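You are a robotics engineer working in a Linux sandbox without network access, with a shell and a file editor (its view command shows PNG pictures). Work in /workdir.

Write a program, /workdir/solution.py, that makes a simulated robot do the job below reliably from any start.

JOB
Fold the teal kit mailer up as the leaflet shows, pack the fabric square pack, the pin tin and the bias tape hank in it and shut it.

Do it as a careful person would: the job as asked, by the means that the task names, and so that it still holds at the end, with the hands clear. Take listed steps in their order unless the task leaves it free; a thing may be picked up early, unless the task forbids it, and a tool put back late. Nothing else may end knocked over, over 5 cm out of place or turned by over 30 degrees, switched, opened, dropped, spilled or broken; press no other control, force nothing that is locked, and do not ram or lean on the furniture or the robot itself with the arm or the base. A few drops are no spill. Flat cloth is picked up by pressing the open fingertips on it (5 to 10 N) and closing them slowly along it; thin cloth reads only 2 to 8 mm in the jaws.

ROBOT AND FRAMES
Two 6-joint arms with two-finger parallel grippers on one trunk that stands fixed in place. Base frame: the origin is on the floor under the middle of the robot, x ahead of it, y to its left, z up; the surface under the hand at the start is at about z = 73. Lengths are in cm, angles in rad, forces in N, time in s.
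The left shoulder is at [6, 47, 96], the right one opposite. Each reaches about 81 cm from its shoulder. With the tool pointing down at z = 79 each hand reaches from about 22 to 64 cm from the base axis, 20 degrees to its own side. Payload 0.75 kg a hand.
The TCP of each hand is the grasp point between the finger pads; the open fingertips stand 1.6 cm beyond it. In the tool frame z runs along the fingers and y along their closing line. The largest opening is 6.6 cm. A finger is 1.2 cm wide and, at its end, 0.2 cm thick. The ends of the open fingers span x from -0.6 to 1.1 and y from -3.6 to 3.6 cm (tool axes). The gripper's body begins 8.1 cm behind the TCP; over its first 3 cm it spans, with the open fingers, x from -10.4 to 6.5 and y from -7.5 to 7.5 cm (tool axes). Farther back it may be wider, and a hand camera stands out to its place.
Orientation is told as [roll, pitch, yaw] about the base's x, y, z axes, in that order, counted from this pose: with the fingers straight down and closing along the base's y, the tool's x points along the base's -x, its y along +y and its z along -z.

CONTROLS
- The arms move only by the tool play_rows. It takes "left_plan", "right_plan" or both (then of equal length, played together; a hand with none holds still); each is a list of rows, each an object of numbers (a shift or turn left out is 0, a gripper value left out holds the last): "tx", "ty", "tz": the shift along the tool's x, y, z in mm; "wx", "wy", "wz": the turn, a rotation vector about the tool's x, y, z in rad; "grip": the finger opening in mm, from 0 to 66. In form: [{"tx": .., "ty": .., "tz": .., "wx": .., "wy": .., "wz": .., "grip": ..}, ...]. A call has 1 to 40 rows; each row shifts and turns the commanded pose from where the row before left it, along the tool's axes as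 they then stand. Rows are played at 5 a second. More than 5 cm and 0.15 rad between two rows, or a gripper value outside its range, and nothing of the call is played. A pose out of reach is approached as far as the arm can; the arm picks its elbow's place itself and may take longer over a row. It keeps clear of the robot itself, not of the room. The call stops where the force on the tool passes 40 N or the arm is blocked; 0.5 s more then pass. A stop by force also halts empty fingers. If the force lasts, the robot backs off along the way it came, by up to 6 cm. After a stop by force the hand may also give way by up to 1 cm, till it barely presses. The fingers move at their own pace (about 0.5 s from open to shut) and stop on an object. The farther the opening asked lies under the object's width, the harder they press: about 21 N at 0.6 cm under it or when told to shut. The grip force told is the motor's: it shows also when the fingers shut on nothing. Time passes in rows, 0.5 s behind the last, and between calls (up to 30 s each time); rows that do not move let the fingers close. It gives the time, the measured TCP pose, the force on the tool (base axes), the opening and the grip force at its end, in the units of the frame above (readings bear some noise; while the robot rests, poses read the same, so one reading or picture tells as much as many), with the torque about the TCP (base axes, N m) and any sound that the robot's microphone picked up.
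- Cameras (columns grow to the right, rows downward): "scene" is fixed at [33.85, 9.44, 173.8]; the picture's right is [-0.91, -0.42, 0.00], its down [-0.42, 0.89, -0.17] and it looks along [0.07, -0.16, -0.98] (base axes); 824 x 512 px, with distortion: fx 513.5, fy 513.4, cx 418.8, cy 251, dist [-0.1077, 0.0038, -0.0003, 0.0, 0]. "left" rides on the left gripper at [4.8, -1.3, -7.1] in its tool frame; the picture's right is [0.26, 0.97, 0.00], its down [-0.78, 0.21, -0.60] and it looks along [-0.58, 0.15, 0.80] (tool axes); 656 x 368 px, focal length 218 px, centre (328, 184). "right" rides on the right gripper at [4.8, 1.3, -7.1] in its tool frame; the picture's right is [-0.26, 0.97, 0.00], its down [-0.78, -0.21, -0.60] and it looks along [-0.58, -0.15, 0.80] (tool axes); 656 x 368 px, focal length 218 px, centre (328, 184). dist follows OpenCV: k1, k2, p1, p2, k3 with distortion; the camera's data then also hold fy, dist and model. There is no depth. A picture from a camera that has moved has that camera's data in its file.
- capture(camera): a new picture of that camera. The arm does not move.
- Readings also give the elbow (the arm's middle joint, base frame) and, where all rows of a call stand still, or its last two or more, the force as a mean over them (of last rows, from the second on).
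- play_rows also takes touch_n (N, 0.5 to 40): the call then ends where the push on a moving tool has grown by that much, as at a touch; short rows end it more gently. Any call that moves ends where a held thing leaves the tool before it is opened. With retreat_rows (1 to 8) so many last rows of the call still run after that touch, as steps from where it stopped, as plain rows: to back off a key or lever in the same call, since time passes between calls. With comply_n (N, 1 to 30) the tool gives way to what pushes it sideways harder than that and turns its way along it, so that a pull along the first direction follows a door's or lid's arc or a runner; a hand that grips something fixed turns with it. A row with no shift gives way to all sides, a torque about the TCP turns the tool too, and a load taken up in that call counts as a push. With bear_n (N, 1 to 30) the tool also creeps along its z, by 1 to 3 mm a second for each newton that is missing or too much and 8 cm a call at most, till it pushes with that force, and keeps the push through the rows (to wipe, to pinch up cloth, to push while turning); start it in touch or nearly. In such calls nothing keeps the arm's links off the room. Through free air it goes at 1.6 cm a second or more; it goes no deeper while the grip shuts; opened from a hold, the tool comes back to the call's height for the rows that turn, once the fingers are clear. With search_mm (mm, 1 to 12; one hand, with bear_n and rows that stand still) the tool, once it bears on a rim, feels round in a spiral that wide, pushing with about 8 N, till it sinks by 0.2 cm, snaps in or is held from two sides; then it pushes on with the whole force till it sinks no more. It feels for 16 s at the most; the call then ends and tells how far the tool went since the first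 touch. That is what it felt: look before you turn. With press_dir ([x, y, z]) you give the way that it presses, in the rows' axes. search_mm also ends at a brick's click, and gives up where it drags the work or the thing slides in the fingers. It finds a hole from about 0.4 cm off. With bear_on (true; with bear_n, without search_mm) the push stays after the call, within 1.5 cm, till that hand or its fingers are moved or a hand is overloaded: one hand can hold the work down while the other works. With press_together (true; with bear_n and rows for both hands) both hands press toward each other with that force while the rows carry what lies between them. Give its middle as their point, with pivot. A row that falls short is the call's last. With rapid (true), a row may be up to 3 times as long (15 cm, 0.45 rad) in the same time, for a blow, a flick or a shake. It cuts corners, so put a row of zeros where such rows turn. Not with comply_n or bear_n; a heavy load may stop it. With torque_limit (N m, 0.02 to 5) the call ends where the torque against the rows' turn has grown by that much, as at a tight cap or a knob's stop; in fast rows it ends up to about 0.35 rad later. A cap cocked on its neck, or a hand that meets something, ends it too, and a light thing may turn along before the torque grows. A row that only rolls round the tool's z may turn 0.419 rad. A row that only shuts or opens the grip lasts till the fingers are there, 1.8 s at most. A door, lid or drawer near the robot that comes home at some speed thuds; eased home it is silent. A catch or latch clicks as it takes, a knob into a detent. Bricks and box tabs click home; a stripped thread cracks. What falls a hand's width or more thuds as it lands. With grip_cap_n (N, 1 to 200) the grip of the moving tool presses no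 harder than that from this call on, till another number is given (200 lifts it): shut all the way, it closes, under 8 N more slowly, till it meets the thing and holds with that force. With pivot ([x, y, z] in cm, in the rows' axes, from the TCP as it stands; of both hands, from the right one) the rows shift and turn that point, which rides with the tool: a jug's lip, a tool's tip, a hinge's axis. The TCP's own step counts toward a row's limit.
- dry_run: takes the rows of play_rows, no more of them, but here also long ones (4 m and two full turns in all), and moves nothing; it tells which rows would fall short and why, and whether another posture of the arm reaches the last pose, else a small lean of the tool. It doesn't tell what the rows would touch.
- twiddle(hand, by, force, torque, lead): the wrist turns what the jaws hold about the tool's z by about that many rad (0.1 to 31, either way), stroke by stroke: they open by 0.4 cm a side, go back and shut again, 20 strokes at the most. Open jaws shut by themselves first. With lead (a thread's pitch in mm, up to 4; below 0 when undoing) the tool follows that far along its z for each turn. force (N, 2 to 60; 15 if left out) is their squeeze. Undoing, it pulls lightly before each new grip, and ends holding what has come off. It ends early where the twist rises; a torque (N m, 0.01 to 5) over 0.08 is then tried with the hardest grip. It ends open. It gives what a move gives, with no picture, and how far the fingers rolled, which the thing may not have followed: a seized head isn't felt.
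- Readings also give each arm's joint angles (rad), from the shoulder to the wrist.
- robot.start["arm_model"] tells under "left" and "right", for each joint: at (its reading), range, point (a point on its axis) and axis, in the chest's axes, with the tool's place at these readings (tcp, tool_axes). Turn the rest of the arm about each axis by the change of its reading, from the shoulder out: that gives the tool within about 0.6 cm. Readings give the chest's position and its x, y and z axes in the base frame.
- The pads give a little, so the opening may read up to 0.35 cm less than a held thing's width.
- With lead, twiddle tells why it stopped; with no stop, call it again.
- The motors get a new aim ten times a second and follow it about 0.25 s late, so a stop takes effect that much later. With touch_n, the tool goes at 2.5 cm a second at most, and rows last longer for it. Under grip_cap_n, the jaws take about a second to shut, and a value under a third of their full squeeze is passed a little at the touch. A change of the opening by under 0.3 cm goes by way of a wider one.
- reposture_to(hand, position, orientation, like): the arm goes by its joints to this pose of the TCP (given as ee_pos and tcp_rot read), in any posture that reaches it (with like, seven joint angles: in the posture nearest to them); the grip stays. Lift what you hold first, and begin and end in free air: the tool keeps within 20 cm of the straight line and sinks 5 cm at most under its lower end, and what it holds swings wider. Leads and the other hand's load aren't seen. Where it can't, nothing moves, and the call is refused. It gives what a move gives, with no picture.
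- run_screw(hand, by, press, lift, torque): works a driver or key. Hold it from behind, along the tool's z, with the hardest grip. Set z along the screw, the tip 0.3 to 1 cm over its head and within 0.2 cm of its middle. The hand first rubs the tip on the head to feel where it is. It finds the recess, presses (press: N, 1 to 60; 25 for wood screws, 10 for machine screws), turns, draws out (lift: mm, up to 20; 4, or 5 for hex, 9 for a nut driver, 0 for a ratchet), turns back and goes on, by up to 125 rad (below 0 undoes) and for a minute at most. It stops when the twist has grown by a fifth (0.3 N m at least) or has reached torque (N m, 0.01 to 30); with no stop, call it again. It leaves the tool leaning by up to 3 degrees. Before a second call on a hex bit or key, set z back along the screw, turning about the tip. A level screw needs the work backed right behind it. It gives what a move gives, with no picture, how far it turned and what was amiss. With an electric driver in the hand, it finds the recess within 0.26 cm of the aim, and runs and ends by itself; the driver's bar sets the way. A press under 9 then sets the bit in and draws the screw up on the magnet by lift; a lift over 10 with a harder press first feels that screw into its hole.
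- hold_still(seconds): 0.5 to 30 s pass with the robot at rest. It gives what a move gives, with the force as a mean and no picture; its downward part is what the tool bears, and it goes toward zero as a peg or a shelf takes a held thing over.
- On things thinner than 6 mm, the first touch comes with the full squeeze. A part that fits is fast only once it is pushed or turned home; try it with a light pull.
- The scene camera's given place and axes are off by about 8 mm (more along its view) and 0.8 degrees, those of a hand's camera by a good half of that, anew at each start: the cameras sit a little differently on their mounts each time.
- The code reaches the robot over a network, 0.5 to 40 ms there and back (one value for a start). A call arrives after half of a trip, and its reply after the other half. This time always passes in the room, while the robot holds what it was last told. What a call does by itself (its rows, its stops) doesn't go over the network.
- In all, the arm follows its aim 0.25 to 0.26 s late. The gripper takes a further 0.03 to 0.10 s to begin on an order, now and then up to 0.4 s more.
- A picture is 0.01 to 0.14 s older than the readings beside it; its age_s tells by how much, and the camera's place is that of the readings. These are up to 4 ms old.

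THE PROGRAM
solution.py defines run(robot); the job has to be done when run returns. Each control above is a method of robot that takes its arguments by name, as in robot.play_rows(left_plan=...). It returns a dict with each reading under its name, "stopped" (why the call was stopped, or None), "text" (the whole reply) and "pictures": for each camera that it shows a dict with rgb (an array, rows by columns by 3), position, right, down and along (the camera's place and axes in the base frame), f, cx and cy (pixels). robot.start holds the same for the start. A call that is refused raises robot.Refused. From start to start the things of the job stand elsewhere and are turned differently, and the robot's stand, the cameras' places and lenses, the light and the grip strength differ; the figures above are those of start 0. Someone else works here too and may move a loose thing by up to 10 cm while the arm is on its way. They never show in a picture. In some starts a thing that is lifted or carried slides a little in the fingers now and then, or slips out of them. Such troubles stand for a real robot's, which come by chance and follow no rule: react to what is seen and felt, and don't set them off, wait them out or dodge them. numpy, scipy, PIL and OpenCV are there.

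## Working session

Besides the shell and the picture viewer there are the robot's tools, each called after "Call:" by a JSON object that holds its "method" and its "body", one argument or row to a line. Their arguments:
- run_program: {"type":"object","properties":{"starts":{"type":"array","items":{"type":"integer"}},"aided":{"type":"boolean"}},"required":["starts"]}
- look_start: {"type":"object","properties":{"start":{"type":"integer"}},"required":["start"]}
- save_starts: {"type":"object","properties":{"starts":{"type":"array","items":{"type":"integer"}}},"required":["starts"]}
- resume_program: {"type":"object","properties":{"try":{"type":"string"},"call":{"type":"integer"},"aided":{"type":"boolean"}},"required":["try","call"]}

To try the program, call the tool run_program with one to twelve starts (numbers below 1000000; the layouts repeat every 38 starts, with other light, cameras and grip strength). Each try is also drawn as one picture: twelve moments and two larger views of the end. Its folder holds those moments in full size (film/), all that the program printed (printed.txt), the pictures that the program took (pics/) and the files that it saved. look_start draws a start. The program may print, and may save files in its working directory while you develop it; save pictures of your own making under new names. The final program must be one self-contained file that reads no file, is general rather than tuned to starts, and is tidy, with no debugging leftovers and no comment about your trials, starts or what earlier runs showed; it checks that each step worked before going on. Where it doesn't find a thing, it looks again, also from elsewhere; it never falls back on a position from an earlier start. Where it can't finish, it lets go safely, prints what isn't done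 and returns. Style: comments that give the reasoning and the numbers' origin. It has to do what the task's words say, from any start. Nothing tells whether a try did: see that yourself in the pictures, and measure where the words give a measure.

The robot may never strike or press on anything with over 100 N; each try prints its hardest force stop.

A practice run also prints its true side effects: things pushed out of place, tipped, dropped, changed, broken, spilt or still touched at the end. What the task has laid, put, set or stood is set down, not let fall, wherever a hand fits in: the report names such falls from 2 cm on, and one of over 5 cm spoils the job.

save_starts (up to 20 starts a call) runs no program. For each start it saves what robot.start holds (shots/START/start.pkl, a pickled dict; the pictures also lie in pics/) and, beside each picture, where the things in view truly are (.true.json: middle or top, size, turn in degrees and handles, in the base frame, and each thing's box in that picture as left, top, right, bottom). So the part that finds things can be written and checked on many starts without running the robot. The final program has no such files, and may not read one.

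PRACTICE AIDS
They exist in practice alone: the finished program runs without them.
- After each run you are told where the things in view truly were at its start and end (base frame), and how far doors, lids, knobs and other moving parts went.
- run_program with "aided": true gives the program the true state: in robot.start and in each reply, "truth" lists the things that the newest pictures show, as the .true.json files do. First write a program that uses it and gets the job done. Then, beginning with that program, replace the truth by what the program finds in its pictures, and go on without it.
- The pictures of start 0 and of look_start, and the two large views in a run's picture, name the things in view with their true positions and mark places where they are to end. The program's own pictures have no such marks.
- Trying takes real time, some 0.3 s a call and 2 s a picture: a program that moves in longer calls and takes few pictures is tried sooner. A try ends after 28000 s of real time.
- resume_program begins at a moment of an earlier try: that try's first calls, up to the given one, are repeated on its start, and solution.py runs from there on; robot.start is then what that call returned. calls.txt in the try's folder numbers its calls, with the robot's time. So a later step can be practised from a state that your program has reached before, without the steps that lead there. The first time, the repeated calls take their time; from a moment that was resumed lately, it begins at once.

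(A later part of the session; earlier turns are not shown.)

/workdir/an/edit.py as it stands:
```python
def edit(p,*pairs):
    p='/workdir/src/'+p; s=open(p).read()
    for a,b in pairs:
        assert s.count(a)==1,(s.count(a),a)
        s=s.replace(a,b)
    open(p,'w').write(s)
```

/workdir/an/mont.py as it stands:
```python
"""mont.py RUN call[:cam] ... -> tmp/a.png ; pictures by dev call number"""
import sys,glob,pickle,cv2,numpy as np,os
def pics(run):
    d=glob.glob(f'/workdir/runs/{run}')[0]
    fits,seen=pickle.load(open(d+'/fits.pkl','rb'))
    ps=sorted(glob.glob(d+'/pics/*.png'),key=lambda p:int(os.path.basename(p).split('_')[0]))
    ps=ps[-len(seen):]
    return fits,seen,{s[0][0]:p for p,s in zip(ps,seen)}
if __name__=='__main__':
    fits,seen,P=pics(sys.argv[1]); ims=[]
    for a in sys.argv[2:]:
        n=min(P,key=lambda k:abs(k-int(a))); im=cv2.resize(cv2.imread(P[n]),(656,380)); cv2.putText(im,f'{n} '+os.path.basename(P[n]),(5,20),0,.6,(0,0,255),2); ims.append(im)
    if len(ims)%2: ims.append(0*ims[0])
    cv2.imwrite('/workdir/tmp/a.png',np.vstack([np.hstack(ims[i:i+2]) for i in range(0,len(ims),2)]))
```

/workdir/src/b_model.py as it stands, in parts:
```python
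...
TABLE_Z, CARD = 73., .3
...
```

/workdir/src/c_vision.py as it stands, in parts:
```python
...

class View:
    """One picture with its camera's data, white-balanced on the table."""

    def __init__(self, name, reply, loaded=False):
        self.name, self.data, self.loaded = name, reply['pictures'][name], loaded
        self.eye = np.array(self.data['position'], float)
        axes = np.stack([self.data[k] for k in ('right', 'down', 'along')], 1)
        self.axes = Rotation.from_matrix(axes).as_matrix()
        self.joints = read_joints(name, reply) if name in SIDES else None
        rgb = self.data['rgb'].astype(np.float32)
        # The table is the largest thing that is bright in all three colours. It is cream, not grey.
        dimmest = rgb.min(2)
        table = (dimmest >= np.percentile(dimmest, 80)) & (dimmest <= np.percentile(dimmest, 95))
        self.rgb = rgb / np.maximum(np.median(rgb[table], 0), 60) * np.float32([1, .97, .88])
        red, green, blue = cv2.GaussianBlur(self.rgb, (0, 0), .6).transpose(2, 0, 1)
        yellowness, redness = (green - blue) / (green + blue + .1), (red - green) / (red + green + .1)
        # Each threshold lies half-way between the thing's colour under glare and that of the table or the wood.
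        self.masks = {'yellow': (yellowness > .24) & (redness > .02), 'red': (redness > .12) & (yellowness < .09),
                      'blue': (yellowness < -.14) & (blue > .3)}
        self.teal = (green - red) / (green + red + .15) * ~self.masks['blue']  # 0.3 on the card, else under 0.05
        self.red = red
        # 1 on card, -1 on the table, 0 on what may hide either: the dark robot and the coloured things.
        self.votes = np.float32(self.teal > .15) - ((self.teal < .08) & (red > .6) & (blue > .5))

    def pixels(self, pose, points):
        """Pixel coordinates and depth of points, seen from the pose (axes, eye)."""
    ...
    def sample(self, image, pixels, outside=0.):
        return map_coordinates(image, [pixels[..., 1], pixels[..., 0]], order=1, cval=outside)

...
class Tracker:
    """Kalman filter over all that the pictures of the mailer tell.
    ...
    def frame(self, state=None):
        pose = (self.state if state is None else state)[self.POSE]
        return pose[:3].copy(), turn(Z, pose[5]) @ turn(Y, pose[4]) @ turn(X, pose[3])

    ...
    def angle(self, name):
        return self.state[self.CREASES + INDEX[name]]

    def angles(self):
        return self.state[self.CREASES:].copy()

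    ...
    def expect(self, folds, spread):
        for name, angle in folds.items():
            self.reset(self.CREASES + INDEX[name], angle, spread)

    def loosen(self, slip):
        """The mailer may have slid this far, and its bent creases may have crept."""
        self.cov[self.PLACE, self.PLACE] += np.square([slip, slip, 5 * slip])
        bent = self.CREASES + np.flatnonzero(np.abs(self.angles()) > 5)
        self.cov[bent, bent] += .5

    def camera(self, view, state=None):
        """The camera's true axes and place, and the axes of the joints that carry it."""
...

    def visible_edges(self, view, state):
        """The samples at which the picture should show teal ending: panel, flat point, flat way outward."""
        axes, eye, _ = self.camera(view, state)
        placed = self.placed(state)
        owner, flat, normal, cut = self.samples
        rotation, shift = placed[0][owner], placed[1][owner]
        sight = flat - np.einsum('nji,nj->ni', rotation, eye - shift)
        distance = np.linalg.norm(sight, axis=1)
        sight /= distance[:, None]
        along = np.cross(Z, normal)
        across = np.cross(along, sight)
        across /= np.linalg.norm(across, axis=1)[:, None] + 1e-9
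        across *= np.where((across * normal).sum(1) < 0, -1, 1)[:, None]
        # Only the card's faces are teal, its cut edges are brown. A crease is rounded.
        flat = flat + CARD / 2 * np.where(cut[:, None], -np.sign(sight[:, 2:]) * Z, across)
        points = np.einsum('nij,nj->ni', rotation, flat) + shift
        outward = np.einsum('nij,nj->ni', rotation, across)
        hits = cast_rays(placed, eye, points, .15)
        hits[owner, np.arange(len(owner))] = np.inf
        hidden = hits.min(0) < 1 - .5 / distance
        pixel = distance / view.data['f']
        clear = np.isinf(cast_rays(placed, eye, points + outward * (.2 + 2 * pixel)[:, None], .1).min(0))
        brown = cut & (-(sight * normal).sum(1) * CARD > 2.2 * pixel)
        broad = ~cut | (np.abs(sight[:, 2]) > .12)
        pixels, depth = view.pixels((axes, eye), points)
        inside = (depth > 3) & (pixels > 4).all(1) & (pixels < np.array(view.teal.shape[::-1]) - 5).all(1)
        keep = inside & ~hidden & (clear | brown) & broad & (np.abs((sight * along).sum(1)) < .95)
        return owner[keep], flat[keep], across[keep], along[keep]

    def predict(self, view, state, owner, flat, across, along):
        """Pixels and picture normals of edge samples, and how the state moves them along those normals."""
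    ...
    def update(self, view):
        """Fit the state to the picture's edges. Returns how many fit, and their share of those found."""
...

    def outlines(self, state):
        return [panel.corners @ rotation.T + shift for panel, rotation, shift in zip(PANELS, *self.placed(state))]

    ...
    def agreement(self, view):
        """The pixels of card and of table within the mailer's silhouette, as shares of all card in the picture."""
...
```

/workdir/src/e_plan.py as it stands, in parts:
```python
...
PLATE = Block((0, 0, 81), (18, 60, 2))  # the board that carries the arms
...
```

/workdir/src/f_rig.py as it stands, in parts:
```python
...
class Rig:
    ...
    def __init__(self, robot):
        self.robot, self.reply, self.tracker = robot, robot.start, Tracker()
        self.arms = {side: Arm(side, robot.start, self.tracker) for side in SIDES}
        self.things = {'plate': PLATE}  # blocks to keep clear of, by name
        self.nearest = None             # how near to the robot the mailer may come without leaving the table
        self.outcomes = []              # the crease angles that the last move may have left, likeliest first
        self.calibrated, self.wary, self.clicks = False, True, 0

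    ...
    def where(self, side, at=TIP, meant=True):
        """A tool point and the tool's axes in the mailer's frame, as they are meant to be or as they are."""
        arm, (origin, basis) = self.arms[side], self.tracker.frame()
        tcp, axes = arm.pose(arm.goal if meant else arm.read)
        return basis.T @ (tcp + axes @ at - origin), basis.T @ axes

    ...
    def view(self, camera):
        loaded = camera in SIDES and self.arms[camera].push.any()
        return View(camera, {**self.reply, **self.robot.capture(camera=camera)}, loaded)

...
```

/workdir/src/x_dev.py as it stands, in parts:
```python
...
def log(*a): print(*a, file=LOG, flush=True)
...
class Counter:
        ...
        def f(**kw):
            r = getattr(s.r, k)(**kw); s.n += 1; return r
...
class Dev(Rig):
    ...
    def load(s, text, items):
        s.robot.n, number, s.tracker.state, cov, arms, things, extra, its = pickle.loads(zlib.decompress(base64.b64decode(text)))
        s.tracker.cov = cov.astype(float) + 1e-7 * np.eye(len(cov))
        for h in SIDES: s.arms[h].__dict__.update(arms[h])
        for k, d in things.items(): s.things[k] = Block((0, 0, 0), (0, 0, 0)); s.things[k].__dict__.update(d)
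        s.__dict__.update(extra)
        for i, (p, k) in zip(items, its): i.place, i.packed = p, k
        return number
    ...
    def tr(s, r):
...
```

```bash
cd /workdir; for s in 0 12 33 1 16 30; do echo "#### $s"; grep -E "carry|^== " runs/080_start$s/log.txt | awk '/^==/{h=$0;next}{if(h)print h;h="";print}' | cut -c1-150 | sed 's/the force on the tool passed.*/40N/' | head -28; done
```

```text
#### 0
== lift the left inner panel call 22 t 54.1
37 carry:1068 r 1.7,-6.6,0.5 e -0.6,0.8,0.2 F -1,7,6 g6.13 |37.6,-16.6,-10.0,0.0,0.0| 
39 carry:1071 LOOK s(0.81,0.01) r(0.00,144.96) ok 37.5,-16.4,-10.6 err -0.1,0.2,-0.6 
40 carry:1068 r 0.6,-5.6,0.5 e -0.5,1.0,0.2 F -0,8,8 g6.14 |38.1,-18.0,-7.0,0.0,0.0| 
42 carry:1071 LOOK s(0.81,0.01) r(0.00,143.38) ok 37.9,-17.8,-7.2 err -0.2,0.2,-0.2 
43 carry:1068 r -0.3,-5.0,0.5 e -0.3,0.9,0.2 F 1,9,6 g6.14 |38.2,-18.4,-5.0,0.0,0.0| 
45 carry:1071 LOOK s(0.81,0.01) r(0.00,141.78) ok 38.0,-18.3,-6.0 err -0.2,0.2,-1.0 
== lift the right inner panel call 69 t 132.6
84 carry:1068 r 0.3,-2.3,0.4 e 0.4,-0.8,0.1 F -5,-11,17 g6.07 |38.3,-17.7,-4.0,0.0,0.0| 
86 carry:1071 LOOK s(0.80,0.01) r(0.00,143.65) ok 37.9,-17.4,-4.7 err -0.4,0.3,-0.7 
87 carry:1068 r 0.2,-2.4,0.4 e 0.7,-0.8,0.1 F -2,-11,18 g6.05 |38.4,-17.0,-4.0,0.0,0.0| 
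89 carry:1071 LOOK s(0.80,0.01) r(0.00,143.52) ok 38.0,-16.8,-4.8 err -0.4,0.2,-0.8 
== lift the right wing panel call 113 t 205.1
128 carry:1068 r -5.7,-3.9,0.4 e 0.3,-0.3,0.1 F 8,4,5 g6.15 |34.8,-17.4,-6.0,0.0,0.0| 
130 carry:1071 LOOK s(0.81,0.01) r(0.00,144.36) ok 34.4,-17.2,-6.1 err -0.4,0.2,-0.1 
131 carry:1068 r -4.2,-3.7,0.4 e 0.3,-0.3,0.1 F 7,5,3 g6.15 |33.1,-17.3,-6.0,0.0,0.0| 
133 carry:1071 LOOK s(0.81,0.00) r(0.01,143.32) ok 32.8,-17.1,-6.3 err -0.3,0.2,-0.3 
134 carry:1068 r -3.0,-3.7,0.4 e 0.4,-0.3,0.1 F 7,5,3 g6.15 |32.7,-17.2,-5.0,0.0,0.0| 
136 carry:1071 LOOK s(0.82,0.00) r(0.02,140.91) ok 32.4,-17.1,-5.5 err -0.3,0.1,-0.5 
== lift the front panel call 176 t 322.5
193 carry:1068 r 5.1,-1.4,0.4 e -0.9,0.7,0.1 F -11,-6,18 g6.22 |37.0,-16.7,-7.0,0.0,0.0| B=29 
195 carry:1071 LOOK s(0.81,0.00) r(0.00,154.40) ok 36.8,-16.6,-7.4 err -0.3,0.1,-0.4 
196 carry:1068 r 0.6,-3.4,0.4 e -1.4,1.3,0.1 F -10,1,18 g6.14 |37.5,-16.9,-7.0,0.0,0.0| 
198 carry:1071 LOOK s(0.81,0.00) r(0.00,152.90) ok 37.4,-16.8,-7.6 err -0.2,0.1,-0.6 
199 carry:1068 r 1.2,-4.4,0.4 e -0.6,0.8,0.1 F 1,8,7 g6.14 |38.4,-17.9,-7.0,0.0,0.0| 
201 carry:1071 LOOK s(0.81,0.01) r(0.00,150.77) ok 38.1,-17.7,-7.7 err -0.3,0.2,-0.7 
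== fold the left back ear in call 258 t 529.2
264 carry:1068 r -7.9,-4.8,3.7 e -0.0,0.2,0.1 F 2,4,1 g0.21 |36.8,-17.8,9.0,0.0,0.0| 
#### 12
== lift the left inner panel call 22 t 54.1
27 carry:1068 r 1.7,-9.9,0.5 e -0.4,0.4,0.2 F 3,9,3 g6.13 |38.5,-18.3,-6.0,0.0,0.0| 
29 carry:1071 LOOK s(0.79,0.02) r(0.00,140.84) MISPLACED 38.2,-18.8,-4.5 err -0.3,-0.5,1.5 
42 carry:1068 r 0.2,-3.0,0.4 e -0.4,-0.0,0.1 F -11,-6,20 g6.20 
44 carry:1071 LOOK s(0.80,0.01) r(0.00,144.23) ok 38.5,-18.2,-5.2 err 0.0,0.3,0.8 
45 carry:1068 r 0.3,-3.0,0.4 e -0.5,-0.1,0.1 F -11,-5,19 g6.17 
47 carry:1071 LOOK s(0.81,0.01) r(0.00,144.25) ok 38.6,-18.2,-4.5 err 0.0,0.2,0.5 
48 carry:1068 r 0.6,-3.0,0.4 e -0.4,-0.1,0.1 F -8,-3,20 g6.17 |38.9,-18.4,-4.0,0.0,0.0| 
50 carry:1071 LOOK s(0.80,0.01) r(0.00,142.41) ok 38.8,-18.2,-3.2 err -0.1,0.2,0.8 
== lift the right wing panel call 96 t 179.8
101 carry:1068 r -5.2,-3.0,0.5 e 0.7,0.1,0.2 F 10,4,6 g6.17 |34.8,-17.9,-5.0,0.0,0.0| 
103 carry:1071 LOOK s(0.75,0.06) r(0.00,139.76) MISPLACED 33.2,-18.0,-1.7 err -1.6,-0.1,3.3 
== lift the front panel call 149 t 286.3
166 carry:1068 r 1.5,-2.2,0.5 e 0.0,0.0,0.0 F -1,-2,2 g6.19 stopped in row 6 (right hand): 40N
189 carry:1068 r 0.9,-2.4,0.5 e -0.6,0.4,0.2 F -13,-7,20 g6.08 |36.8,-16.8,-6.0,0.0,0.0| 
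191 carry:1071 LOOK s(0.82,0.01) r(0.00,150.42) ok 36.9,-16.6,-5.7 err 0.1,0.2,0.3 
192 carry:1068 r 0.1,-3.1,0.5 e -0.9,1.1,0.2 F -2,7,10 g6.08 
194 carry:1071 LOOK s(0.82,0.01) r(0.00,150.67) ok 37.0,-16.5,-5.6 err 0.1,0.2,0.4 
195 carry:1068 r 0.7,-4.2,0.5 e -0.5,0.8,0.2 F 3,9,6 g6.13 |37.5,-17.6,-6.0,0.0,0.0| 
197 carry:1071 LOOK s(0.82,0.01) r(0.00,150.39) ok 37.6,-17.3,-5.3 err -0.0,0.3,0.7 
== fold the left back ear in call 257 t 547.5
263 carry:1068 r -7.5,-2.4,3.6 e 0.2,-0.2,0.0 F 5,2,-1 g0.16 |36.7,-16.5,3.0,0.0,0.0| 
265 carry:1071 LOOK s(0.75,0.00) r(0.98,0.00) ok 36.9,-16.1,3.6 err 0.2,0.4,0.6 
== crease the left flap call 355 t 801.4
356 carry:1068 r -4.8,3.7,3.6 e 0.3,0.0,0.1 F -6,-8,10 g0.18 |37.2,-10.8,4.0,0.1,0.0| 
358 carry:1071 LOOK s(0.56,0.00) r(0.98,0.00) ok 37.3,-10.5,4.1 err 0.1,0.3,0.1 
== pack the fabric square pack call 400 t 887.0
405 carry:1068 r -6.4,4.1,3.5 e 0.6,-0.3,-0.1 F -4,-10,10 g0.20 |36.8,-4.9,-1.0,0.0,0.0| 
#### 33
== lift the left inner panel call 22 t 54.8
27 carry:1068 r 1.0,-3.5,0.5 e -1.0,1.0,0.2 F -10,0,18 g6.19 |33.0,-17.6,2.0,0.0,0.0| 
29 carry:1071 LOOK s(0.76,0.05) r(0.00,153.76) MISPLACED 33.6,-18.4,6.5 err 0.6,-0.8,4.5 
42 carry:1068 r -0.0,-4.0,0.4 e -0.5,0.6,0.1 F 2,9,7 g6.15 |33.4,-18.4,3.0,0.0,0.0| 
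44 carry:1071 LOOK s(0.75,0.07) r(0.00,153.44) MISPLACED 33.0,-18.7,9.6 err -0.4,-0.3,6.6 
== lift the front panel call 134 t 276.5
151 carry:1068 r 3.6,-2.6,0.3 e -0.9,0.7,0.0 F -14,-3,21 g6.19 |36.1,-18.2,3.0,0.0,0.0| B=30 
153 carry:1071 LOOK s(0.82,0.01) r(0.00,163.71) ok 35.8,-18.0,3.9 err -0.3,0.2,0.9 
154 carry:1068 r 0.7,-3.4,0.4 e -0.9,1.2,0.1 F -9,1,15 g6.14 |37.0,-18.4,3.0,0.0,0.0| RI=32 
156 carry:1071 LOOK s(0.82,0.01) r(0.00,163.13) ok 36.6,-18.2,3.5 err -0.4,0.3,0.5 
== fold the left back ear in call 202 t 458.7
208 carry:1068 r -5.3,-3.3,3.7 e -0.2,0.4,0.1 F -8,-1,10 g0.16 |37.7,-18.9,9.0,0.0,0.0| 
210 carry:1071 LOOK s(0.75,0.01) r(0.99,0.00) ok 37.5,-18.5,9.4 err -0.2,0.4,0.4 F:85/90 
== crease the left flap call 300 t 713.4
301 carry:1068 r -4.4,5.6,3.5 e 0.4,-0.2,-0.1 F -7,-8,8 g0.16 |37.6,-11.6,1.0,0.1,0.0| 
303 carry:1071 LOOK s(0.63,0.00) r(0.99,0.00) ok 37.4,-11.2,1.3 err -0.2,0.4,0.3 LI:17/12 
== pack the fabric square pack call 342 t 790.9
349 carry:1068 r -7.7,2.9,3.5 e 0.4,-0.3,-0.1 F -3,-10,8 g0.17 |35.8,-7.8,-18.0,0.0,0.0| 
351 carry:1071 LOOK s(0.54,0.01) r(0.95,0.00) ok 35.7,-7.5,-19.6 err -0.1,0.3,-1.6 
352 carry:1068 r -5.9,-3.1,3.5 e 1.0,-0.1,-0.1 F 4,3,4 g0.17 |35.7,-7.6,-18.0,0.1,0.0| 
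354 carry:1071 LOOK s(0.54,0.01) r(0.96,0.00) ok 35.5,-7.3,-18.9 err -0.2,0.3,-0.9 
#### 1
== lift the left inner panel call 22 t 54.8
38 carry:1068 r 1.7,2.5,0.3 e 0.4,-0.7,0.0 F -6,-13,19 g6.10 |30.4,-14.4,-4.0,0.0,0.0| FSP<43.6,4.1,74.2,4.0,0.0> PT<44.0,11.9,74.2,-5.0,0.0> BTH<43.3
40 carry:1071 LOOK s(0.74,0.10) r(0.00,139.65) MISPLACED 30.3,-13.4,3.3 err -0.1,1.0,7.3 
53 carry:1068 r 0.8,-3.0,0.3 e -0.1,-0.0,0.0 F -7,-8,16 g6.16 |30.6,-14.2,-4.0,0.0,0.0| FSP<43.7,4.4,74.2,4.0,0.0> BTH<43.4,19.7,74.2,3.0,0.0> 
55 carry:1071 LOOK s(0.70,0.14) r(0.00,139.88) MISPLACED 30.7,-13.9,10.3 err 0.1,0.3,14.3 
== lift the front panel call 134 t 282.6
151 carry:1068 r 6.2,-1.3,0.4 e -1.3,0.9,0.1 F -13,-7,23 g6.20 |35.9,-13.5,-3.0,0.0,0.0| FSP<47.7,6.2,74.2,14.0,0.0> PT<46.8,13.8,74.2,5.0,0.0> BTH<44
153 carry:1071 LOOK s(0.82,0.01) r(0.00,153.22) ok 36.2,-13.2,-2.4 err 0.3,0.3,0.6 
154 carry:1068 r 1.2,-2.9,0.5 e -1.4,1.5,0.2 F -13,-2,21 g6.18 |36.9,-13.7,-3.0,0.0,0.0| FSP<48.8,6.4,74.2,17.0,0.0> PT<47.5,14.0,74.2,8.0,0.0> BTH<45
156 carry:1071 LOOK s(0.82,0.01) r(0.00,152.75) ok 37.2,-13.3,-3.3 err 0.3,0.4,-0.3 
== fold the left back ear in call 202 t 472.1
208 carry:1068 r -5.8,-3.6,3.7 e -0.0,0.2,0.1 F -6,-1,6 g0.17 |37.6,-14.6,6.0,0.0,0.0| 
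210 carry:1071 LOOK s(0.74,0.01) r(0.98,0.01) ok 38.0,-14.1,6.0 err 0.4,0.5,0.0 LFE:-14/-10 
== raise the left flap call 289 t 683.8
301 carry:1068 r -6.0,-2.2,3.4 e 0.1,-0.4,-0.1 F 7,0,-2 g0.18 |37.0,-14.9,3.0,0.1,0.0| 
303 carry:1071 LOOK s(0.66,0.01) r(0.98,0.00) ok 37.4,-14.5,2.6 err 0.4,0.4,-0.4 
== crease the left flap call 311 t 748.2
312 carry:1068 r -5.3,0.2,3.4 e 0.3,-0.4,-0.1 F -6,-6,8 g0.18 |37.1,-11.9,2.0,0.1,0.0| 
314 carry:1071 LOOK s(0.64,0.01) r(0.98,0.00) ok 37.5,-11.7,2.7 err 0.4,0.2,0.7 LT:-2/1 
== pack the fabric square pack call 356 t 835.9
361 carry:1068 r -11.3,3.1,3.5 e 0.4,-0.3,-0.0 F -3,-9,7 g0.17 |33.4,-9.2,-33.0,0.1,1.0| 
363 carry:1071 LOOK s(0.51,0.01) r(0.98,0.00) ok 33.9,-9.0,-34.7 err 0.5,0.2,-1.7 LFE:84/90 
== shut the lid call 434 t 1022.4
440 carry:1068 r -5.0,-4.8,3.6 e 0.1,0.0,0.0 F -1,10,-2 g0.18 |34.0,-9.8,-19.0,0.1,0.0| FSP<34.3,-10.9,74.1,71.0,0.0> PT<36.1,-5.1,74.1,165.0,0.0> BTH
442 carry:1071 LOOK s(0.45,0.06) r(0.97,0.07) ok 34.6,-9.4,-20.4 err 0.6,0.4,-1.4 LT:75/80 RT:75/80 
452 carry:1068 l 3.9,8.1,13.6 e -0.2,-0.1,-0.1 F -13,10,-0 g0.39 |35.0,-9.9,-17.0,0.1,0.0| FSP<35.3,-11.1,74.2,72.0,0.0> PT<37.0,-5.2,74.1,166.0,0.0> 
452 carry:1068 r 4.0,-7.7,13.3 e -0.1,-0.3,-0.4 F -5,-9,1 g0.35 
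455 carry:1071 LOOK s(0.37,0.06) l(0.97,0.01) r(0.97,0.02) ok 36.5,-9.7,-16.9 err 1.5,0.2,0.1 LBE:83/90 LT:75/80 RBE:83/90 RT:75/80 RW:91/96 
#### 16
== lift the left inner panel call 22 t 55.7
27 carry:1068 r -0.2,-11.2,0.4 e -0.2,0.7,0.1 F 3,9,5 g6.14 |33.4,-10.9,10.0,0.0,0.0| 
29 carry:1071 LOOK s(0.75,0.05) r(0.00,140.35) MISPLACED 33.5,-12.5,10.7 err 0.1,-1.6,0.7 
42 carry:1068 r -1.7,-5.4,0.4 e 0.1,0.3,0.1 F 7,8,4 g6.18 |32.7,-12.3,10.0,0.0,0.0| 
44 carry:1071 LOOK s(0.76,0.05) r(0.00,144.06) MISPLACED 32.1,-13.4,10.1 err -0.6,-1.1,0.1 
== lift the right wing panel call 96 t 194.2
111 carry:1068 r -2.6,-7.2,0.3 e 0.2,-0.2,0.0 F 7,6,-4 g6.16 |31.7,-14.9,11.0,0.0,0.0| 
113 carry:1071 LOOK s(0.81,0.01) r(0.01,138.88) ok 31.7,-14.7,11.7 err -0.0,0.2,0.7 
114 carry:1068 r -3.1,-6.4,0.3 e 0.3,-0.1,0.0 F 7,5,0 g6.18 |31.1,-15.9,10.0,0.0,0.0| 
116 carry:1071 LOOK s(0.81,0.01) r(0.00,123.98) ok 31.1,-15.8,10.6 err -0.0,0.1,0.6 
117 carry:1068 r -3.0,-6.0,0.3 e 0.3,-0.1,-0.0 F 8,3,0 g6.14 |30.7,-16.3,10.0,0.0,0.0| 
119 carry:1071 LOOK s(0.81,0.01) r(0.99,0.00) ok 30.7,-16.2,10.0 err -0.0,0.1,0.0 
== lift the back wall call 144 t 269.2
159 carry:1068 r -0.1,-3.1,0.3 e 0.4,-0.1,0.0 F 7,2,3 g6.15 |30.2,-16.5,9.0,0.0,0.0| 
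161 carry:1071 LOOK s(0.81,0.01) r(0.00,141.95) ok 30.2,-16.4,9.7 err 0.0,0.1,0.7 
162 carry:1068 r 0.1,-3.1,0.3 e 0.2,-0.2,0.0 F 5,1,5 g6.18 |29.8,-16.5,8.0,0.0,0.0| 
164 carry:1071 LOOK s(0.81,0.01) r(0.00,141.73) ok 29.9,-16.4,8.7 err 0.1,0.1,0.7 
165 carry:1068 r 0.3,-3.2,0.3 e -0.2,-0.1,-0.1 F -7,-5,17 g6.08 
167 carry:1071 LOOK s(0.81,0.01) r(0.00,140.29) ok 29.8,-16.4,8.5 err 0.0,0.1,0.5 
== lift the front panel call 184 t 345.7
211 carry:1068 r 8.2,-3.5,0.3 e -0.7,0.6,0.0 F -12,-4,16 g6.19 |36.8,-14.6,9.0,0.0,0.0| B=28 RI=33 
213 carry:1071 LOOK s(0.81,0.01) r(0.00,154.50) ok 36.6,-14.4,9.1 err -0.2,0.2,0.1 
214 carry:1068 r 0.5,-3.5,0.3 e -0.8,1.2,-0.0 F -8,2,18 g6.16 |37.4,-14.8,8.0,0.0,0.0| 
216 carry:1071 LOOK s(0.81,0.01) r(0.00,152.32) ok 37.3,-14.6,8.1 err -0.2,0.2,0.1 
#### 30
== lift the left inner panel call 22 t 52.7
27 carry:1068 r 0.6,-2.9,0.5 e 0.0,0.0,0.0 F 2,4,3 g6.19 stopped in row 4 (right hand): 40N
40 carry:1068 r 3.8,-2.6,0.5 e -1.0,0.4,0.2 F -15,-5,26 g6.18 |34.4,-28.1,-17.0,0.0,0.0| 
42 carry:1071 LOOK s(0.82,0.01) r(0.03,139.65) ok 34.3,-27.8,-16.7 err -0.1,0.3,-0.7 
43 carry:1068 r 1.4,-2.9,0.5 e 0.0,0.0,0.0 F 3,2,2 g6.19 stopped in row 3 (right hand): 40N
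56 carry:1068 r 1.7,-2.7,0.5 e 0.0,-0.1,0.2 F -10,-8,26 g6.17 
58 carry:1071 LOOK s(0.60,0.21) r(0.04,138.01) ok 34.7,-27.9,13.3 err -0.1,0.3,28.3 
59 carry:1068 r 0.1,-3.2,0.5 e -0.3,-0.2,0.2 F -14,-2,24 g6.17 |34.9,-28.2,-15.0,0.0,0.0| 
61 carry:1071 LOOK s(0.58,0.22) r(0.04,137.99) ok 34.7,-27.9,16.2 err -0.2,0.3,31.2 
```

```bash
cd /workdir; for s in 0 12 33 1; do echo "#### $s"; python - $s <<'E'
import sys,re
h='';out=[]
for l in open(f'runs/080_start{sys.argv[1]}/log.txt'):
    if l.startswith('=='): h=l.split(' call')[0][3:]
    if 'LOOK' in l:
        e=[m for m in re.findall(r'(\w+):(-?\d+)/(-?\d+)',l.split(' err ')[1]) if abs(int(m[1])-int(m[2]))>6]
        if e: print(l.split()[0],h[:26],l.split()[1].split(':')[0],*[f'{a}:{b}/{c}' for a,b,c in e])
E
done
```

```text
#### 0
258 stand the front wall up bend LFE:-0/-9 RFE:-0/-9
274 fold the left back ear in bend LBE:73/83
326 crease the right flap crease RBE:76/83 RI:40/5
345 lock the right wall close RBE:78/90
356 raise the left flap bend LO:5/19
373 raise the left flap bend LI:25/32
406 crease the left flap crease LI:40/18
431 pack the fabric square pac pinch_wall LFE:83/90 LT:70/81 RFE:83/90 RT:73/80
435 pack the fabric square pac carry LFE:83/90 RFE:83/90 RT:71/80
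438 pack the fabric square pac carry LFE:83/90
466 pack the pin tin pack LFE:83/90 LBE:82/90
492 pack the bias tape hank find_mailer LFE:83/90
503 pack the bias tape hank pack LFE:83/90 LBE:82/90
511 shut the lid pinch_wall LFE:83/90 RFE:81/90
515 shut the lid carry LFE:83/90 RFE:81/90
518 shut the lid carry LFE:83/90 RBE:81/90
521 shut the lid carry LFE:83/90 RBE:80/90
526 shut the lid lower_lid LFE:82/90
528 shut the lid lower_lid LBE:83/90
534 shut the lid carry LBE:83/90
556 shut the lid bend_tuck RFE:81/90
578 shut the lid tuck_in LT:73/83 RFE:81/90
#### 12
257 stand the front wall up bend LFE:0/-9
261 fold the left back ear in pinch_wall RFE:-0/-9
273 fold the left back ear in bend LBE:73/83
299 fold the right front ear i bend RFE:-1/83
325 crease the right flap crease RBE:78/85 RT:54/61 RI:40/22
328 lock the right wall close RBE:78/85
344 lock the right wall close RBE:78/90
378 crease the left flap crease LI:40/15
403 pack the fabric square pac pinch_wall LT:67/80
482 shut the lid lower_lid RT:73/80
500 shut the lid find_mailer LW:47/74 RT:73/80 RW:50/73
503 shut the lid lower_lid RT:71/80
558 shut the lid tuck_in T:89/96 LT:73/81 RFE:78/90
#### 33
202 stand the front wall up bend LFE:0/-12 RFE:0/-12
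218 fold the left back ear in bend LBE:73/82
225 fold the left front ear in bend LFE:-1/85
244 fold the right front ear i bend RFE:-1/84
270 crease the right flap crease RBE:77/85 RI:40/21
273 lock the right wall close RBE:77/84
289 lock the right wall close RBE:79/90
323 crease the left flap crease LI:40/15
342 lock the left wall close LBE:81/90
409 shut the lid lower_lid RBE:83/90
457 shut the lid tuck_in RFE:82/90
469 shut the lid tuck_in LT:75/82
#### 1
202 stand the front wall up bend LFE:0/-10
206 fold the left back ear in pinch_wall RFE:-0/-10
225 fold the left front ear in bend LFE:0/83
270 crease the right flap crease RBE:77/85 RI:40/29
289 lock the right wall close RBE:79/90
334 crease the left flap crease LT:8/58
359 pack the fabric square pac pinch_wall LT:69/79
375 pack the fabric square pac pack LBE:79/90
449 shut the lid lower_lid LBE:83/90 RBE:83/90
455 shut the lid carry LBE:83/90 RBE:83/90
459 shut the lid carry RBE:83/90
477 shut the lid find_mailer L:40/20 RBE:83/90 RW:90/79
480 shut the lid lower_lid LW:91/80
482 shut the lid lower_lid LT:73/81
491 shut the lid bend_tuck LT:73/81
500 shut the lid find_mailer L:40/25 LT:73/81 LW:91/84 RW:91/84
503 shut the lid lower_lid LT:73/81 LW:91/84
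505 shut the lid lower_lid LT:73/81
513 shut the lid find_mailer LW:86/78 RW:87/78
516 shut the lid lower_lid LT:73/81 LW:86/78
518 shut the lid lower_lid LT:71/81
527 shut the lid bend_tuck L:37/45 T:0/-48
541 shut the lid bend_tuck L:37/30 T:-48/14
548 shut the lid find_mailer L:43/30 T:53/14
551 shut the lid pinch_wall L:30/41
```

```bash
cd /workdir/an; cat lib.py; cat > ov.py <<'E'
"""ov.py RUN call... : pictures of the fit ending at that call, with the truth's outline (yellow) and the fitted (red)"""
from lib import *
from mont import pics
import glob
def mkview(rec,P,white=None):
    n,cam,data,joints,loaded,truth=rec
    d=dict(data); d['rgb']=cv2.imread(P[n])[...,::-1].copy()
    reply={'pictures':{cam:d}}
    if joints is not None:
        q=joints*[-1,1,1,-1,1,-1] if cam=='left' else joints
        reply[cam+'_joint angles']=[q[0],q[1],0,*q[2:]]
    v=View(cam,reply,white[cam],loaded) if white else View(cam,reply,loaded); v.truth=truth; v.n=n; return v
def draw(im,T,v,state,col):
    pose=T.camera(v,state)[:2]
    for c in T.outlines(state):
        px,dp=v.pixels(pose,np.linspace(c,np.roll(c,1,0),40).reshape(-1,3))
        for p in px[dp>1]:
            if abs(p).max()<3000: im[max(0,min(im.shape[0]-1,int(p[1]+.5))),max(0,min(im.shape[1]-1,int(p[0]+.5)))]=col
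if __name__=='__main__':
    fits,seen,P=pics(sys.argv[1]); ims=[]
    for a in sys.argv[2:]:
        recs,state,cov,outcomes,slip,who=min(fits,key=lambda f:abs(f[0][-1][0]-int(a)))
        T=Tracker(); T.state=state.copy()
        for rec in recs:
            v=mkview(rec,P); im=cv2.imread(P[rec[0]])
            if v.name=='scene':
                c=v.pixels(T.camera(v)[:2],T.frame()[0][None])[0][0].astype(int); im=im[max(0,c[1]-95):c[1]+95,max(0,c[0]-164):c[0]+164]
            ims.append(cv2.resize(im,(656,380)))
    if len(ims)%2: ims.append(0*ims[0])
    cv2.imwrite('/workdir/tmp/a.png',np.vstack([np.hstack(ims[i:i+2]) for i in range(0,len(ims),2)]))
E
python ov.py 080_start33 225 244 270
```

```text
import sys,pickle,time,glob,json
for f in sorted(glob.glob('/workdir/src/[a-w]_*.py')): exec(compile(open(f).read(),f,'exec'))
np.set_printoptions(precision=2,suppress=True,linewidth=170)
def joints(h,p,R,at=TIP): return np.degrees(inverse(h,vec(*p)-R@at,R))
```

View /workdir/tmp/a.png

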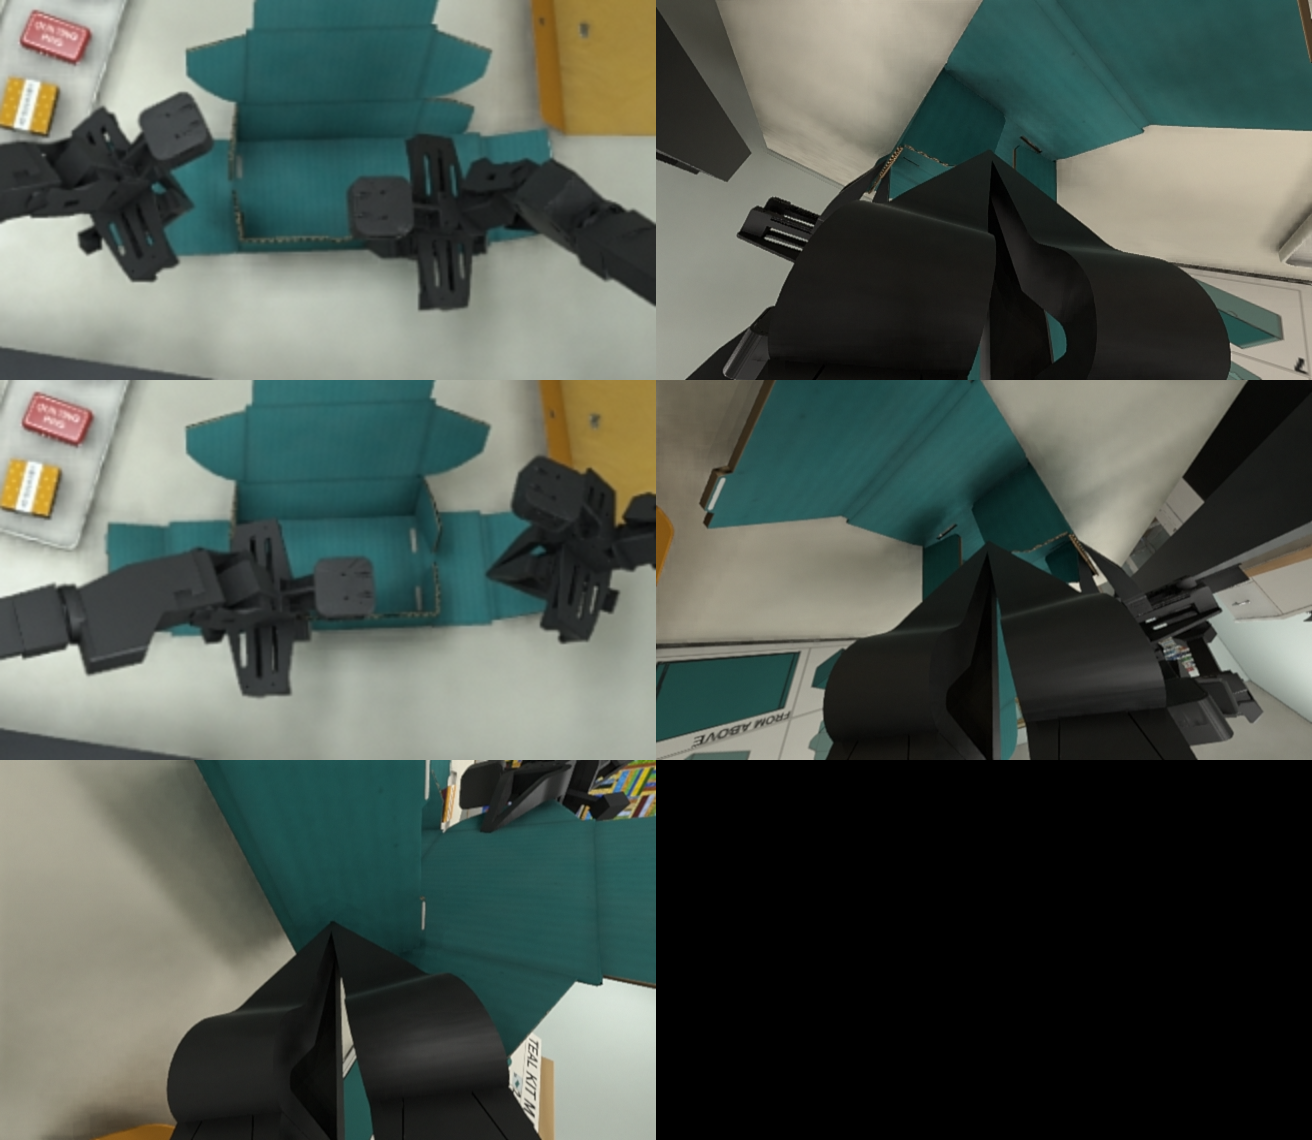

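```bash
cd /workdir/an; cp -r ../src ../src_080; cat > e1.py <<'E'
from edit import edit
edit('c_vision.py',
('''class View:
    """One picture with its camera's data, white-balanced on the table."""

    def __init__(self, name, reply, loaded=False):
''','''def table_colour(rgb):
    """In a picture from the start, the table is the largest thing that is bright in all three colours."""
    dimmest = rgb.min(2)
    return np.median(rgb[(dimmest >= np.percentile(dimmest, 80)) & (dimmest <= np.percentile(dimmest, 95))], 0)


class View:
    """One picture with its camera's data, white-balanced on the table's colour in that camera."""

    def __init__(self, name, reply, white, loaded=False):
'''),
('''        rgb = self.data['rgb'].astype(np.float32)
        # The table is the largest thing that is bright in all three colours. It is cream, not grey.
        dimmest = rgb.min(2)
        table = (dimmest >= np.percentile(dimmest, 80)) & (dimmest <= np.percentile(dimmest, 95))
        self.rgb = rgb / np.maximum(np.median(rgb[table], 0), 60) * np.float32([1, .97, .88])
''','''        rgb = np.float32(self.data['rgb'] / white)
        # The table's brightness varies by a fifth from picture to picture, and some show none of it. It is cream.
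        table = rgb[rgb.min(2) > np.maximum(.88 * rgb.max(2), .6)]
        self.rgb = rgb / np.float32(np.percentile(table, 70, 0) if len(table) > 5000 else 1) * np.float32([1, .97, .88])
'''),
('''    def visible_edges(self, view, state):
        """The samples at which the picture should show teal ending: panel, flat point, flat way outward."""
''','''    def visible_edges(self, view, state, cuts=False):
        """The samples at which the picture should show teal ending, or else a cut edge's brown line:
        panel, flat point, and the flat ways outward and along."""
'''),
('''        flat = flat + CARD / 2 * np.where(cut[:, None], -np.sign(sight[:, 2:]) * Z, across)
''','''        flat = flat + (0 if cuts else CARD / 2) * np.where(cut[:, None], -np.sign(sight[:, 2:]) * Z, across)
'''),
('''        brown = cut & (-(sight * normal).sum(1) * CARD > 2.2 * pixel)
        broad = ~cut | (np.abs(sight[:, 2]) > .12)
''','''        brown = cut * -(sight * normal).sum(1) * CARD / pixel  # how many pixels wide
        shows = brown > .9 if cuts else (clear | (brown > 2.2)) & (~cut | (np.abs(sight[:, 2]) > .12))
'''),
('''        keep = inside & ~hidden & (clear | brown) & broad & (np.abs((sight * along).sum(1)) < .95)
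''','''        keep = inside & ~hidden & shows & (np.abs((sight * along).sum(1)) < .95)
'''),
('''    def outlines(self, state):
''','''    def cut_lines(self, view):
        """Where card lies behind card, only the brown cut edges tell how a panel stands. Counts those
        that show as a line between teal and teal, less those in whose place there is plain teal."""
        edges = self.visible_edges(view, self.state, cuts=True)
        if not len(edges[0]):
            return 0
        pixels, normals, jacobian = self.predict(view, self.state, *edges)
        reach = 3.5 + .4 * np.linalg.norm(jacobian[:, self.POSE][:, :3], axis=1)
        teal = view.sample(view.teal, pixels[:, None] + np.linspace(-reach, reach, 21).T[..., None] * normals[:, None])
        ground = np.minimum(teal[:, 0], teal[:, -1])
        return ((ground > .15) * np.where(teal[:, 4:-4].min(1) < .7 * ground, 1, -1)).sum()

    def outlines(self, state):
'''))
edit('f_rig.py',
('''        self.things = {'plate': PLATE}''','''        self.whites = {name: table_colour(picture['rgb']) for name, picture in robot.start['pictures'].items()}
        self.things = {'plate': PLATE}'''),
('''**self.robot.capture(camera=camera)}, loaded)''','''**self.robot.capture(camera=camera)}, self.whites[camera], loaded)'''))
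E
python e1.py; cat > hyp.py <<'E'
from lib import *
from mont import pics
from ov import mkview
def whites(run):
    d=glob.glob(f'/workdir/runs/{run}')[0]; n=int(run.split('start')[1])%38
    return {c:table_colour(p['rgb']) for c,p in pickle.load(open(f'../shots/{n}/start.pkl','rb'))['pictures'].items()}
if __name__=='__main__':
  for run in sys.argv[1:]:
    fits,seen,P=pics(run); W=whites(run); print('###',run)
    for recs,state,cov,outcomes,slip,who in fits:
        if not outcomes: continue
        views=[mkview(r,P,W) for r in recs]; tr={}
        for v in views: tr.update(v.truth)
        line=f"{recs[-1][0]} {who.split(':')[0]} {list(outcomes[0])[0]} true "+'/'.join(f'{tr.get(n,-99):.0f}' for n in outcomes[0])
        for o in outcomes:
            T=Tracker(); T.state=state.copy(); T.cov=cov.astype(float)+1e-7*np.eye(len(cov)); T.expect(o,5); n=0
            for v in views: T.loosen(slip); n+=T.update(v)[0]
            a=np.array([T.agreement(v) for v in views]); c=[T.cut_lines(v) for v in views]
            line+=' || '+'/'.join(f'{T.angle(k):.0f}' for k in outcomes[0])+f' n{n} a{300*(a[:,0]-a[:,1]).sum():.0f} c{",".join(map(str,c))}'
        print(line,flush=True)
E
(python hyp.py 080_start33 > ../tmp/h1.txt &  python hyp.py 080_start1 > ../tmp/h2.txt; wait); cat ../tmp/h1.txt ../tmp/h2.txt
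```

```text
### 080_start33
64 lift left inner true 20 || 20 n432 a525 c0,0 || 19 n423 a525 c0,0
75 lift left inner true 33 || 34 n410 a525 c0,3 || 34 n408 a526 c0,3
86 lift right inner true 20 || 20 n407 a532 c0,0 || 18 n404 a531 c0,0
97 lift right inner true 34 || 34 n415 a533 c0,0 || 34 n413 a533 c0,0
108 lift right wing true 16 || 15 n336 a498 c0,0 || 14 n337 a498 c0,0
119 lift right wing true 28 || 26 n355 a504 c0,0 || 25 n354 a503 c0,0
134 swing_lid back true -99 || 34 n458 a536 c0,-18 || 16 n309 a468 c0,-18
169 lift front true 21 || 21 n388 a536 c0,0 || 21 n388 a536 c0,0
180 lift front true 34 || 34 n413 a533 c0,0 || 33 n413 a533 c0,0
195 swing_lid back true -99 || 81 n441 a476 c7,0 || 32 n261 a156 c0,0
202 bend front true 88 || 87 n303 a505 c13,39 || 34 n210 a430 c7,1
218 bend left back ear true 82 || 73 n333 a509 c6,-1 || -0 n303 a494 c4,0
225 bend left front ear true 85 || 82 n323 a507 c17,8 || -2 n331 a507 c7,3
237 bend right back ear true 78 || 78 n325 a474 c9,9 || -0 n288 a459 c6,0
244 bend right front ear true 84 || 82 n372 a461 c16,10 || -1 n386 a462 c4,3
251 bend right outer true 47/0/14 || 47/-1/16 n389 a496 c17,28 || 6/0/31 n299 a422 c17,28
270 crease right outer true 52/60/21 || 51/54/40 n52 a275 c0 || 45/-0/15 n34 a247 c-27
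289 close right outer true 90/80/99 || 90/80/100 n232 a503 c18,1 || 55/59/56 n190 a455 c17,-4
300 bend left outer true -99/1/12 || 48/-1/17 n279 a484 c20,29 || 3/0/31 n217 a391 c20,29
323 crease left outer true 52/55/15 || 51/54/40 n49 a282 c0 || 48/-1/17 n34 a263 c-26
342 close left outer true 90/80/99 || 91/80/100 n208 a467 c22,0 || 55/58/55 n181 a412 c22,-6
420 bend_tuck lid true 42 || 46 n85 a257 c-17 || 20 n13 a126 c-23 || -0 n16 a57 c-17
434 bend_tuck lid true 46/53 || 45/54 n102 a227 c10 || 45/0 n105 a220 c8
457 tuck_in lid true 83/95 || 83/93 n472 a647 c0,-3,-14 || 82/93 n465 a648 c0,-1,-14 || 65/30 n265 a491 c0,-29,-12 || 41/52 n350 a607 c-12,-34,-14
469 tuck_in lid true 88/91 || 86/89 n393 a651 c0,-8,-13 || 84/91 n376 a647 c0,-3,-14 || 65/30 n250 a517 c0,-33,-13 || 45/54 n328 a621 c-12,-38,-13
### 080_start1
33 lift left inner true 11 || 11 n389 a527 c0,1 || 8 n384 a525 c0,1
74 lift left inner true 26 || 27 n400 a529 c0,0 || 26 n399 a529 c0,0
85 lift right inner true 21 || 20 n374 a523 c0,1 || 20 n374 a523 c0,1
96 lift right inner true 35 || 37 n392 a527 c0,1 || 36 n386 a527 c0,1
107 lift right wing true 18 || 17 n291 a480 c0,0 || 16 n290 a479 c0,0
118 lift right wing true 29 || 28 n346 a481 c0,0 || 26 n345 a481 c0,0
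134 swing_lid back true -99 || 35 n453 a530 c0,-15 || 4 n293 a382 c0,-20
169 lift front true 20 || 20 n399 a535 c0,0 || 19 n399 a535 c0,0
180 lift front true 34 || 33 n392 a536 c0,0 || 33 n392 a536 c0,0
195 swing_lid back true -99 || 81 n435 a458 c5,3 || 28 n276 a159 c0,0
202 bend front true 87 || 87 n283 a510 c6,33 || 34 n222 a445 c7,1
218 bend left back ear true 81 || 80 n320 a503 c10,7 || -0 n284 a492 c5,0
225 bend left front ear true 83 || 82 n283 a480 c18,6 || 0 n339 a504 c10,2
237 bend right back ear true 77 || 78 n297 a454 c5,6 || -0 n260 a444 c1,0
244 bend right front ear true 84 || 82 n302 a470 c11,8 || -6 n283 a464 c5,3
251 bend right outer true 48/0/14 || 47/-1/16 n371 a472 c18,24 || 5/0/33 n285 a381 c18,24
270 crease right outer true 50/58/29 || 51/54/40 n47 a275 c0 || 46/-1/16 n27 a270 c-22
289 close right outer true 90/80/100 || 89/80/100 n226 a487 c13,-2 || 55/59/56 n199 a435 c10,-5
300 bend left outer true -99/1/21 || 31/-1/19 n336 a486 c18,26 || 22/4/29 n318 a484 c18,26
311 bend left outer true -99/1/10 || 50/-2/13 n301 a483 c19,30 || 49/-1/14 n297 a483 c18,30
334 crease left outer true 52/58/11 || 51/54/40 n58 a278 c0 || 51/8/13 n72 a277 c-5
355 find_mailer left outer true -99/-99/-99 || 85/56/55 n189 a185 c0 || 90/80/100 n196 a188 c0 || 85/56/9 n189 a185 c-13
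468 bend_tuck lid true 42 || 42 n51 a282 c19 || 21 n33 a236 c0 || -2 n32 a196 c-1
491 bend_tuck lid true 47 || 45 n23 a283 c14 || 20 n13 a256 c9 || 19 n8 a258 c14
527 bend_tuck lid true 45 || 37 n48 a219 c-3 || 20 n21 a127 c-19 || 20 n20 a131 c-11
541 bend_tuck lid true 30/14 || 47/54 n1 a-115 c0 || 37/-48 n1 a-144 c0
548 find_mailer lid true 30/14 || 43/53 n133 a125 c3 || 36/-49 n137 a126 c-20
```

```bash
cd /workdir/an; cat > ov2.py <<'E'
"""ov2.py RUN call : each outcome's fit drawn"""
from lib import *
from mont import pics
from ov import mkview,draw
from hyp import whites
fits,seen,P=pics(sys.argv[1]); W=whites(sys.argv[1])
recs,state,cov,outcomes,slip,who=min(fits,key=lambda f:abs(f[0][-1][0]-int(sys.argv[2]))); ims=[]
for o in (outcomes or [{}])[:2]:
    T=Tracker(); T.state=state.copy(); T.cov=cov.astype(float)+1e-7*np.eye(len(cov)); T.expect(o,5)
    for r in recs:
        v=mkview(r,P,W); T.loosen(slip); print(T.update(v),T.pose(),T.angles()[1:].round()); im=cv2.imread(P[r[0]]); draw(im,T,v,T.state,(0,0,255))
        if v.name=='scene':
            c=v.pixels(T.camera(v)[:2],T.frame()[0][None])[0][0].astype(int); im=im[max(0,c[1]-95):c[1]+95,max(0,c[0]-164):c[0]+164]
        ims.append(cv2.resize(im,(656,368)))
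print(v.truth)
if len(ims)%2: ims.append(0*ims[0])
cv2.imwrite('/workdir/tmp/a.png',np.vstack([np.hstack(ims[i:i+2]) for i in range(0,len(ims),2)]))
E
python ov2.py 080_start1 225
```

```text
(np.int64(228), np.float64(0.9661016949152542)) [ 37.96 -14.17   6.32] [ 90.  73.   2.   0.  82.  82.   0.   0.  27.  -0. -11.  -0.   0.  -0.  32.  11.]
(np.int64(55), np.float64(0.6470588235294118)) [ 38.44 -14.41   8.29] [ 89.  73.   2.   0.  82.  81.   0.  -0.  28.  -0. -11.  -0.   0.  -0.  32.  11.]
(np.int64(241), np.float64(0.9678714859437751)) [ 37.97 -14.17   6.31] [ 90.  73.   2.   0.   0.  82.   0.   0.  27.  -0. -11.  -0.   0.  -0.  32.  11.]
(np.int64(98), np.float64(0.9333333333333333)) [ 38.07 -14.09   6.47] [ 90.  73.   2.   0.   0.  83.   0.   0.  27.  -0. -11.  -0.   0.  -0.  32.  11.]
{'box': array([ 37.6, -14.6,   6. ,   0.1,   0. ]), 'fabric square pack': array([49.2,  5.9, 74.2, 19. ,  0. ]), 'pin tin': array([47.7, 13.4, 74.2, 10. ,  0. ]), 'bias tape hank': array([45.1, 20.6, 74.2, 19. ,  0. ]), 'front': 90.3, 'left front ear': 83.0, 'right front ear': -10.3, 'left inner': 25.9, 'left top': -0.3, 'left outer': 0.4, 'left back ear': 81.1, 'right outer': 0.1, 'left wing': 0.2, 'back': 72.2, 'right top': -0.3}
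```

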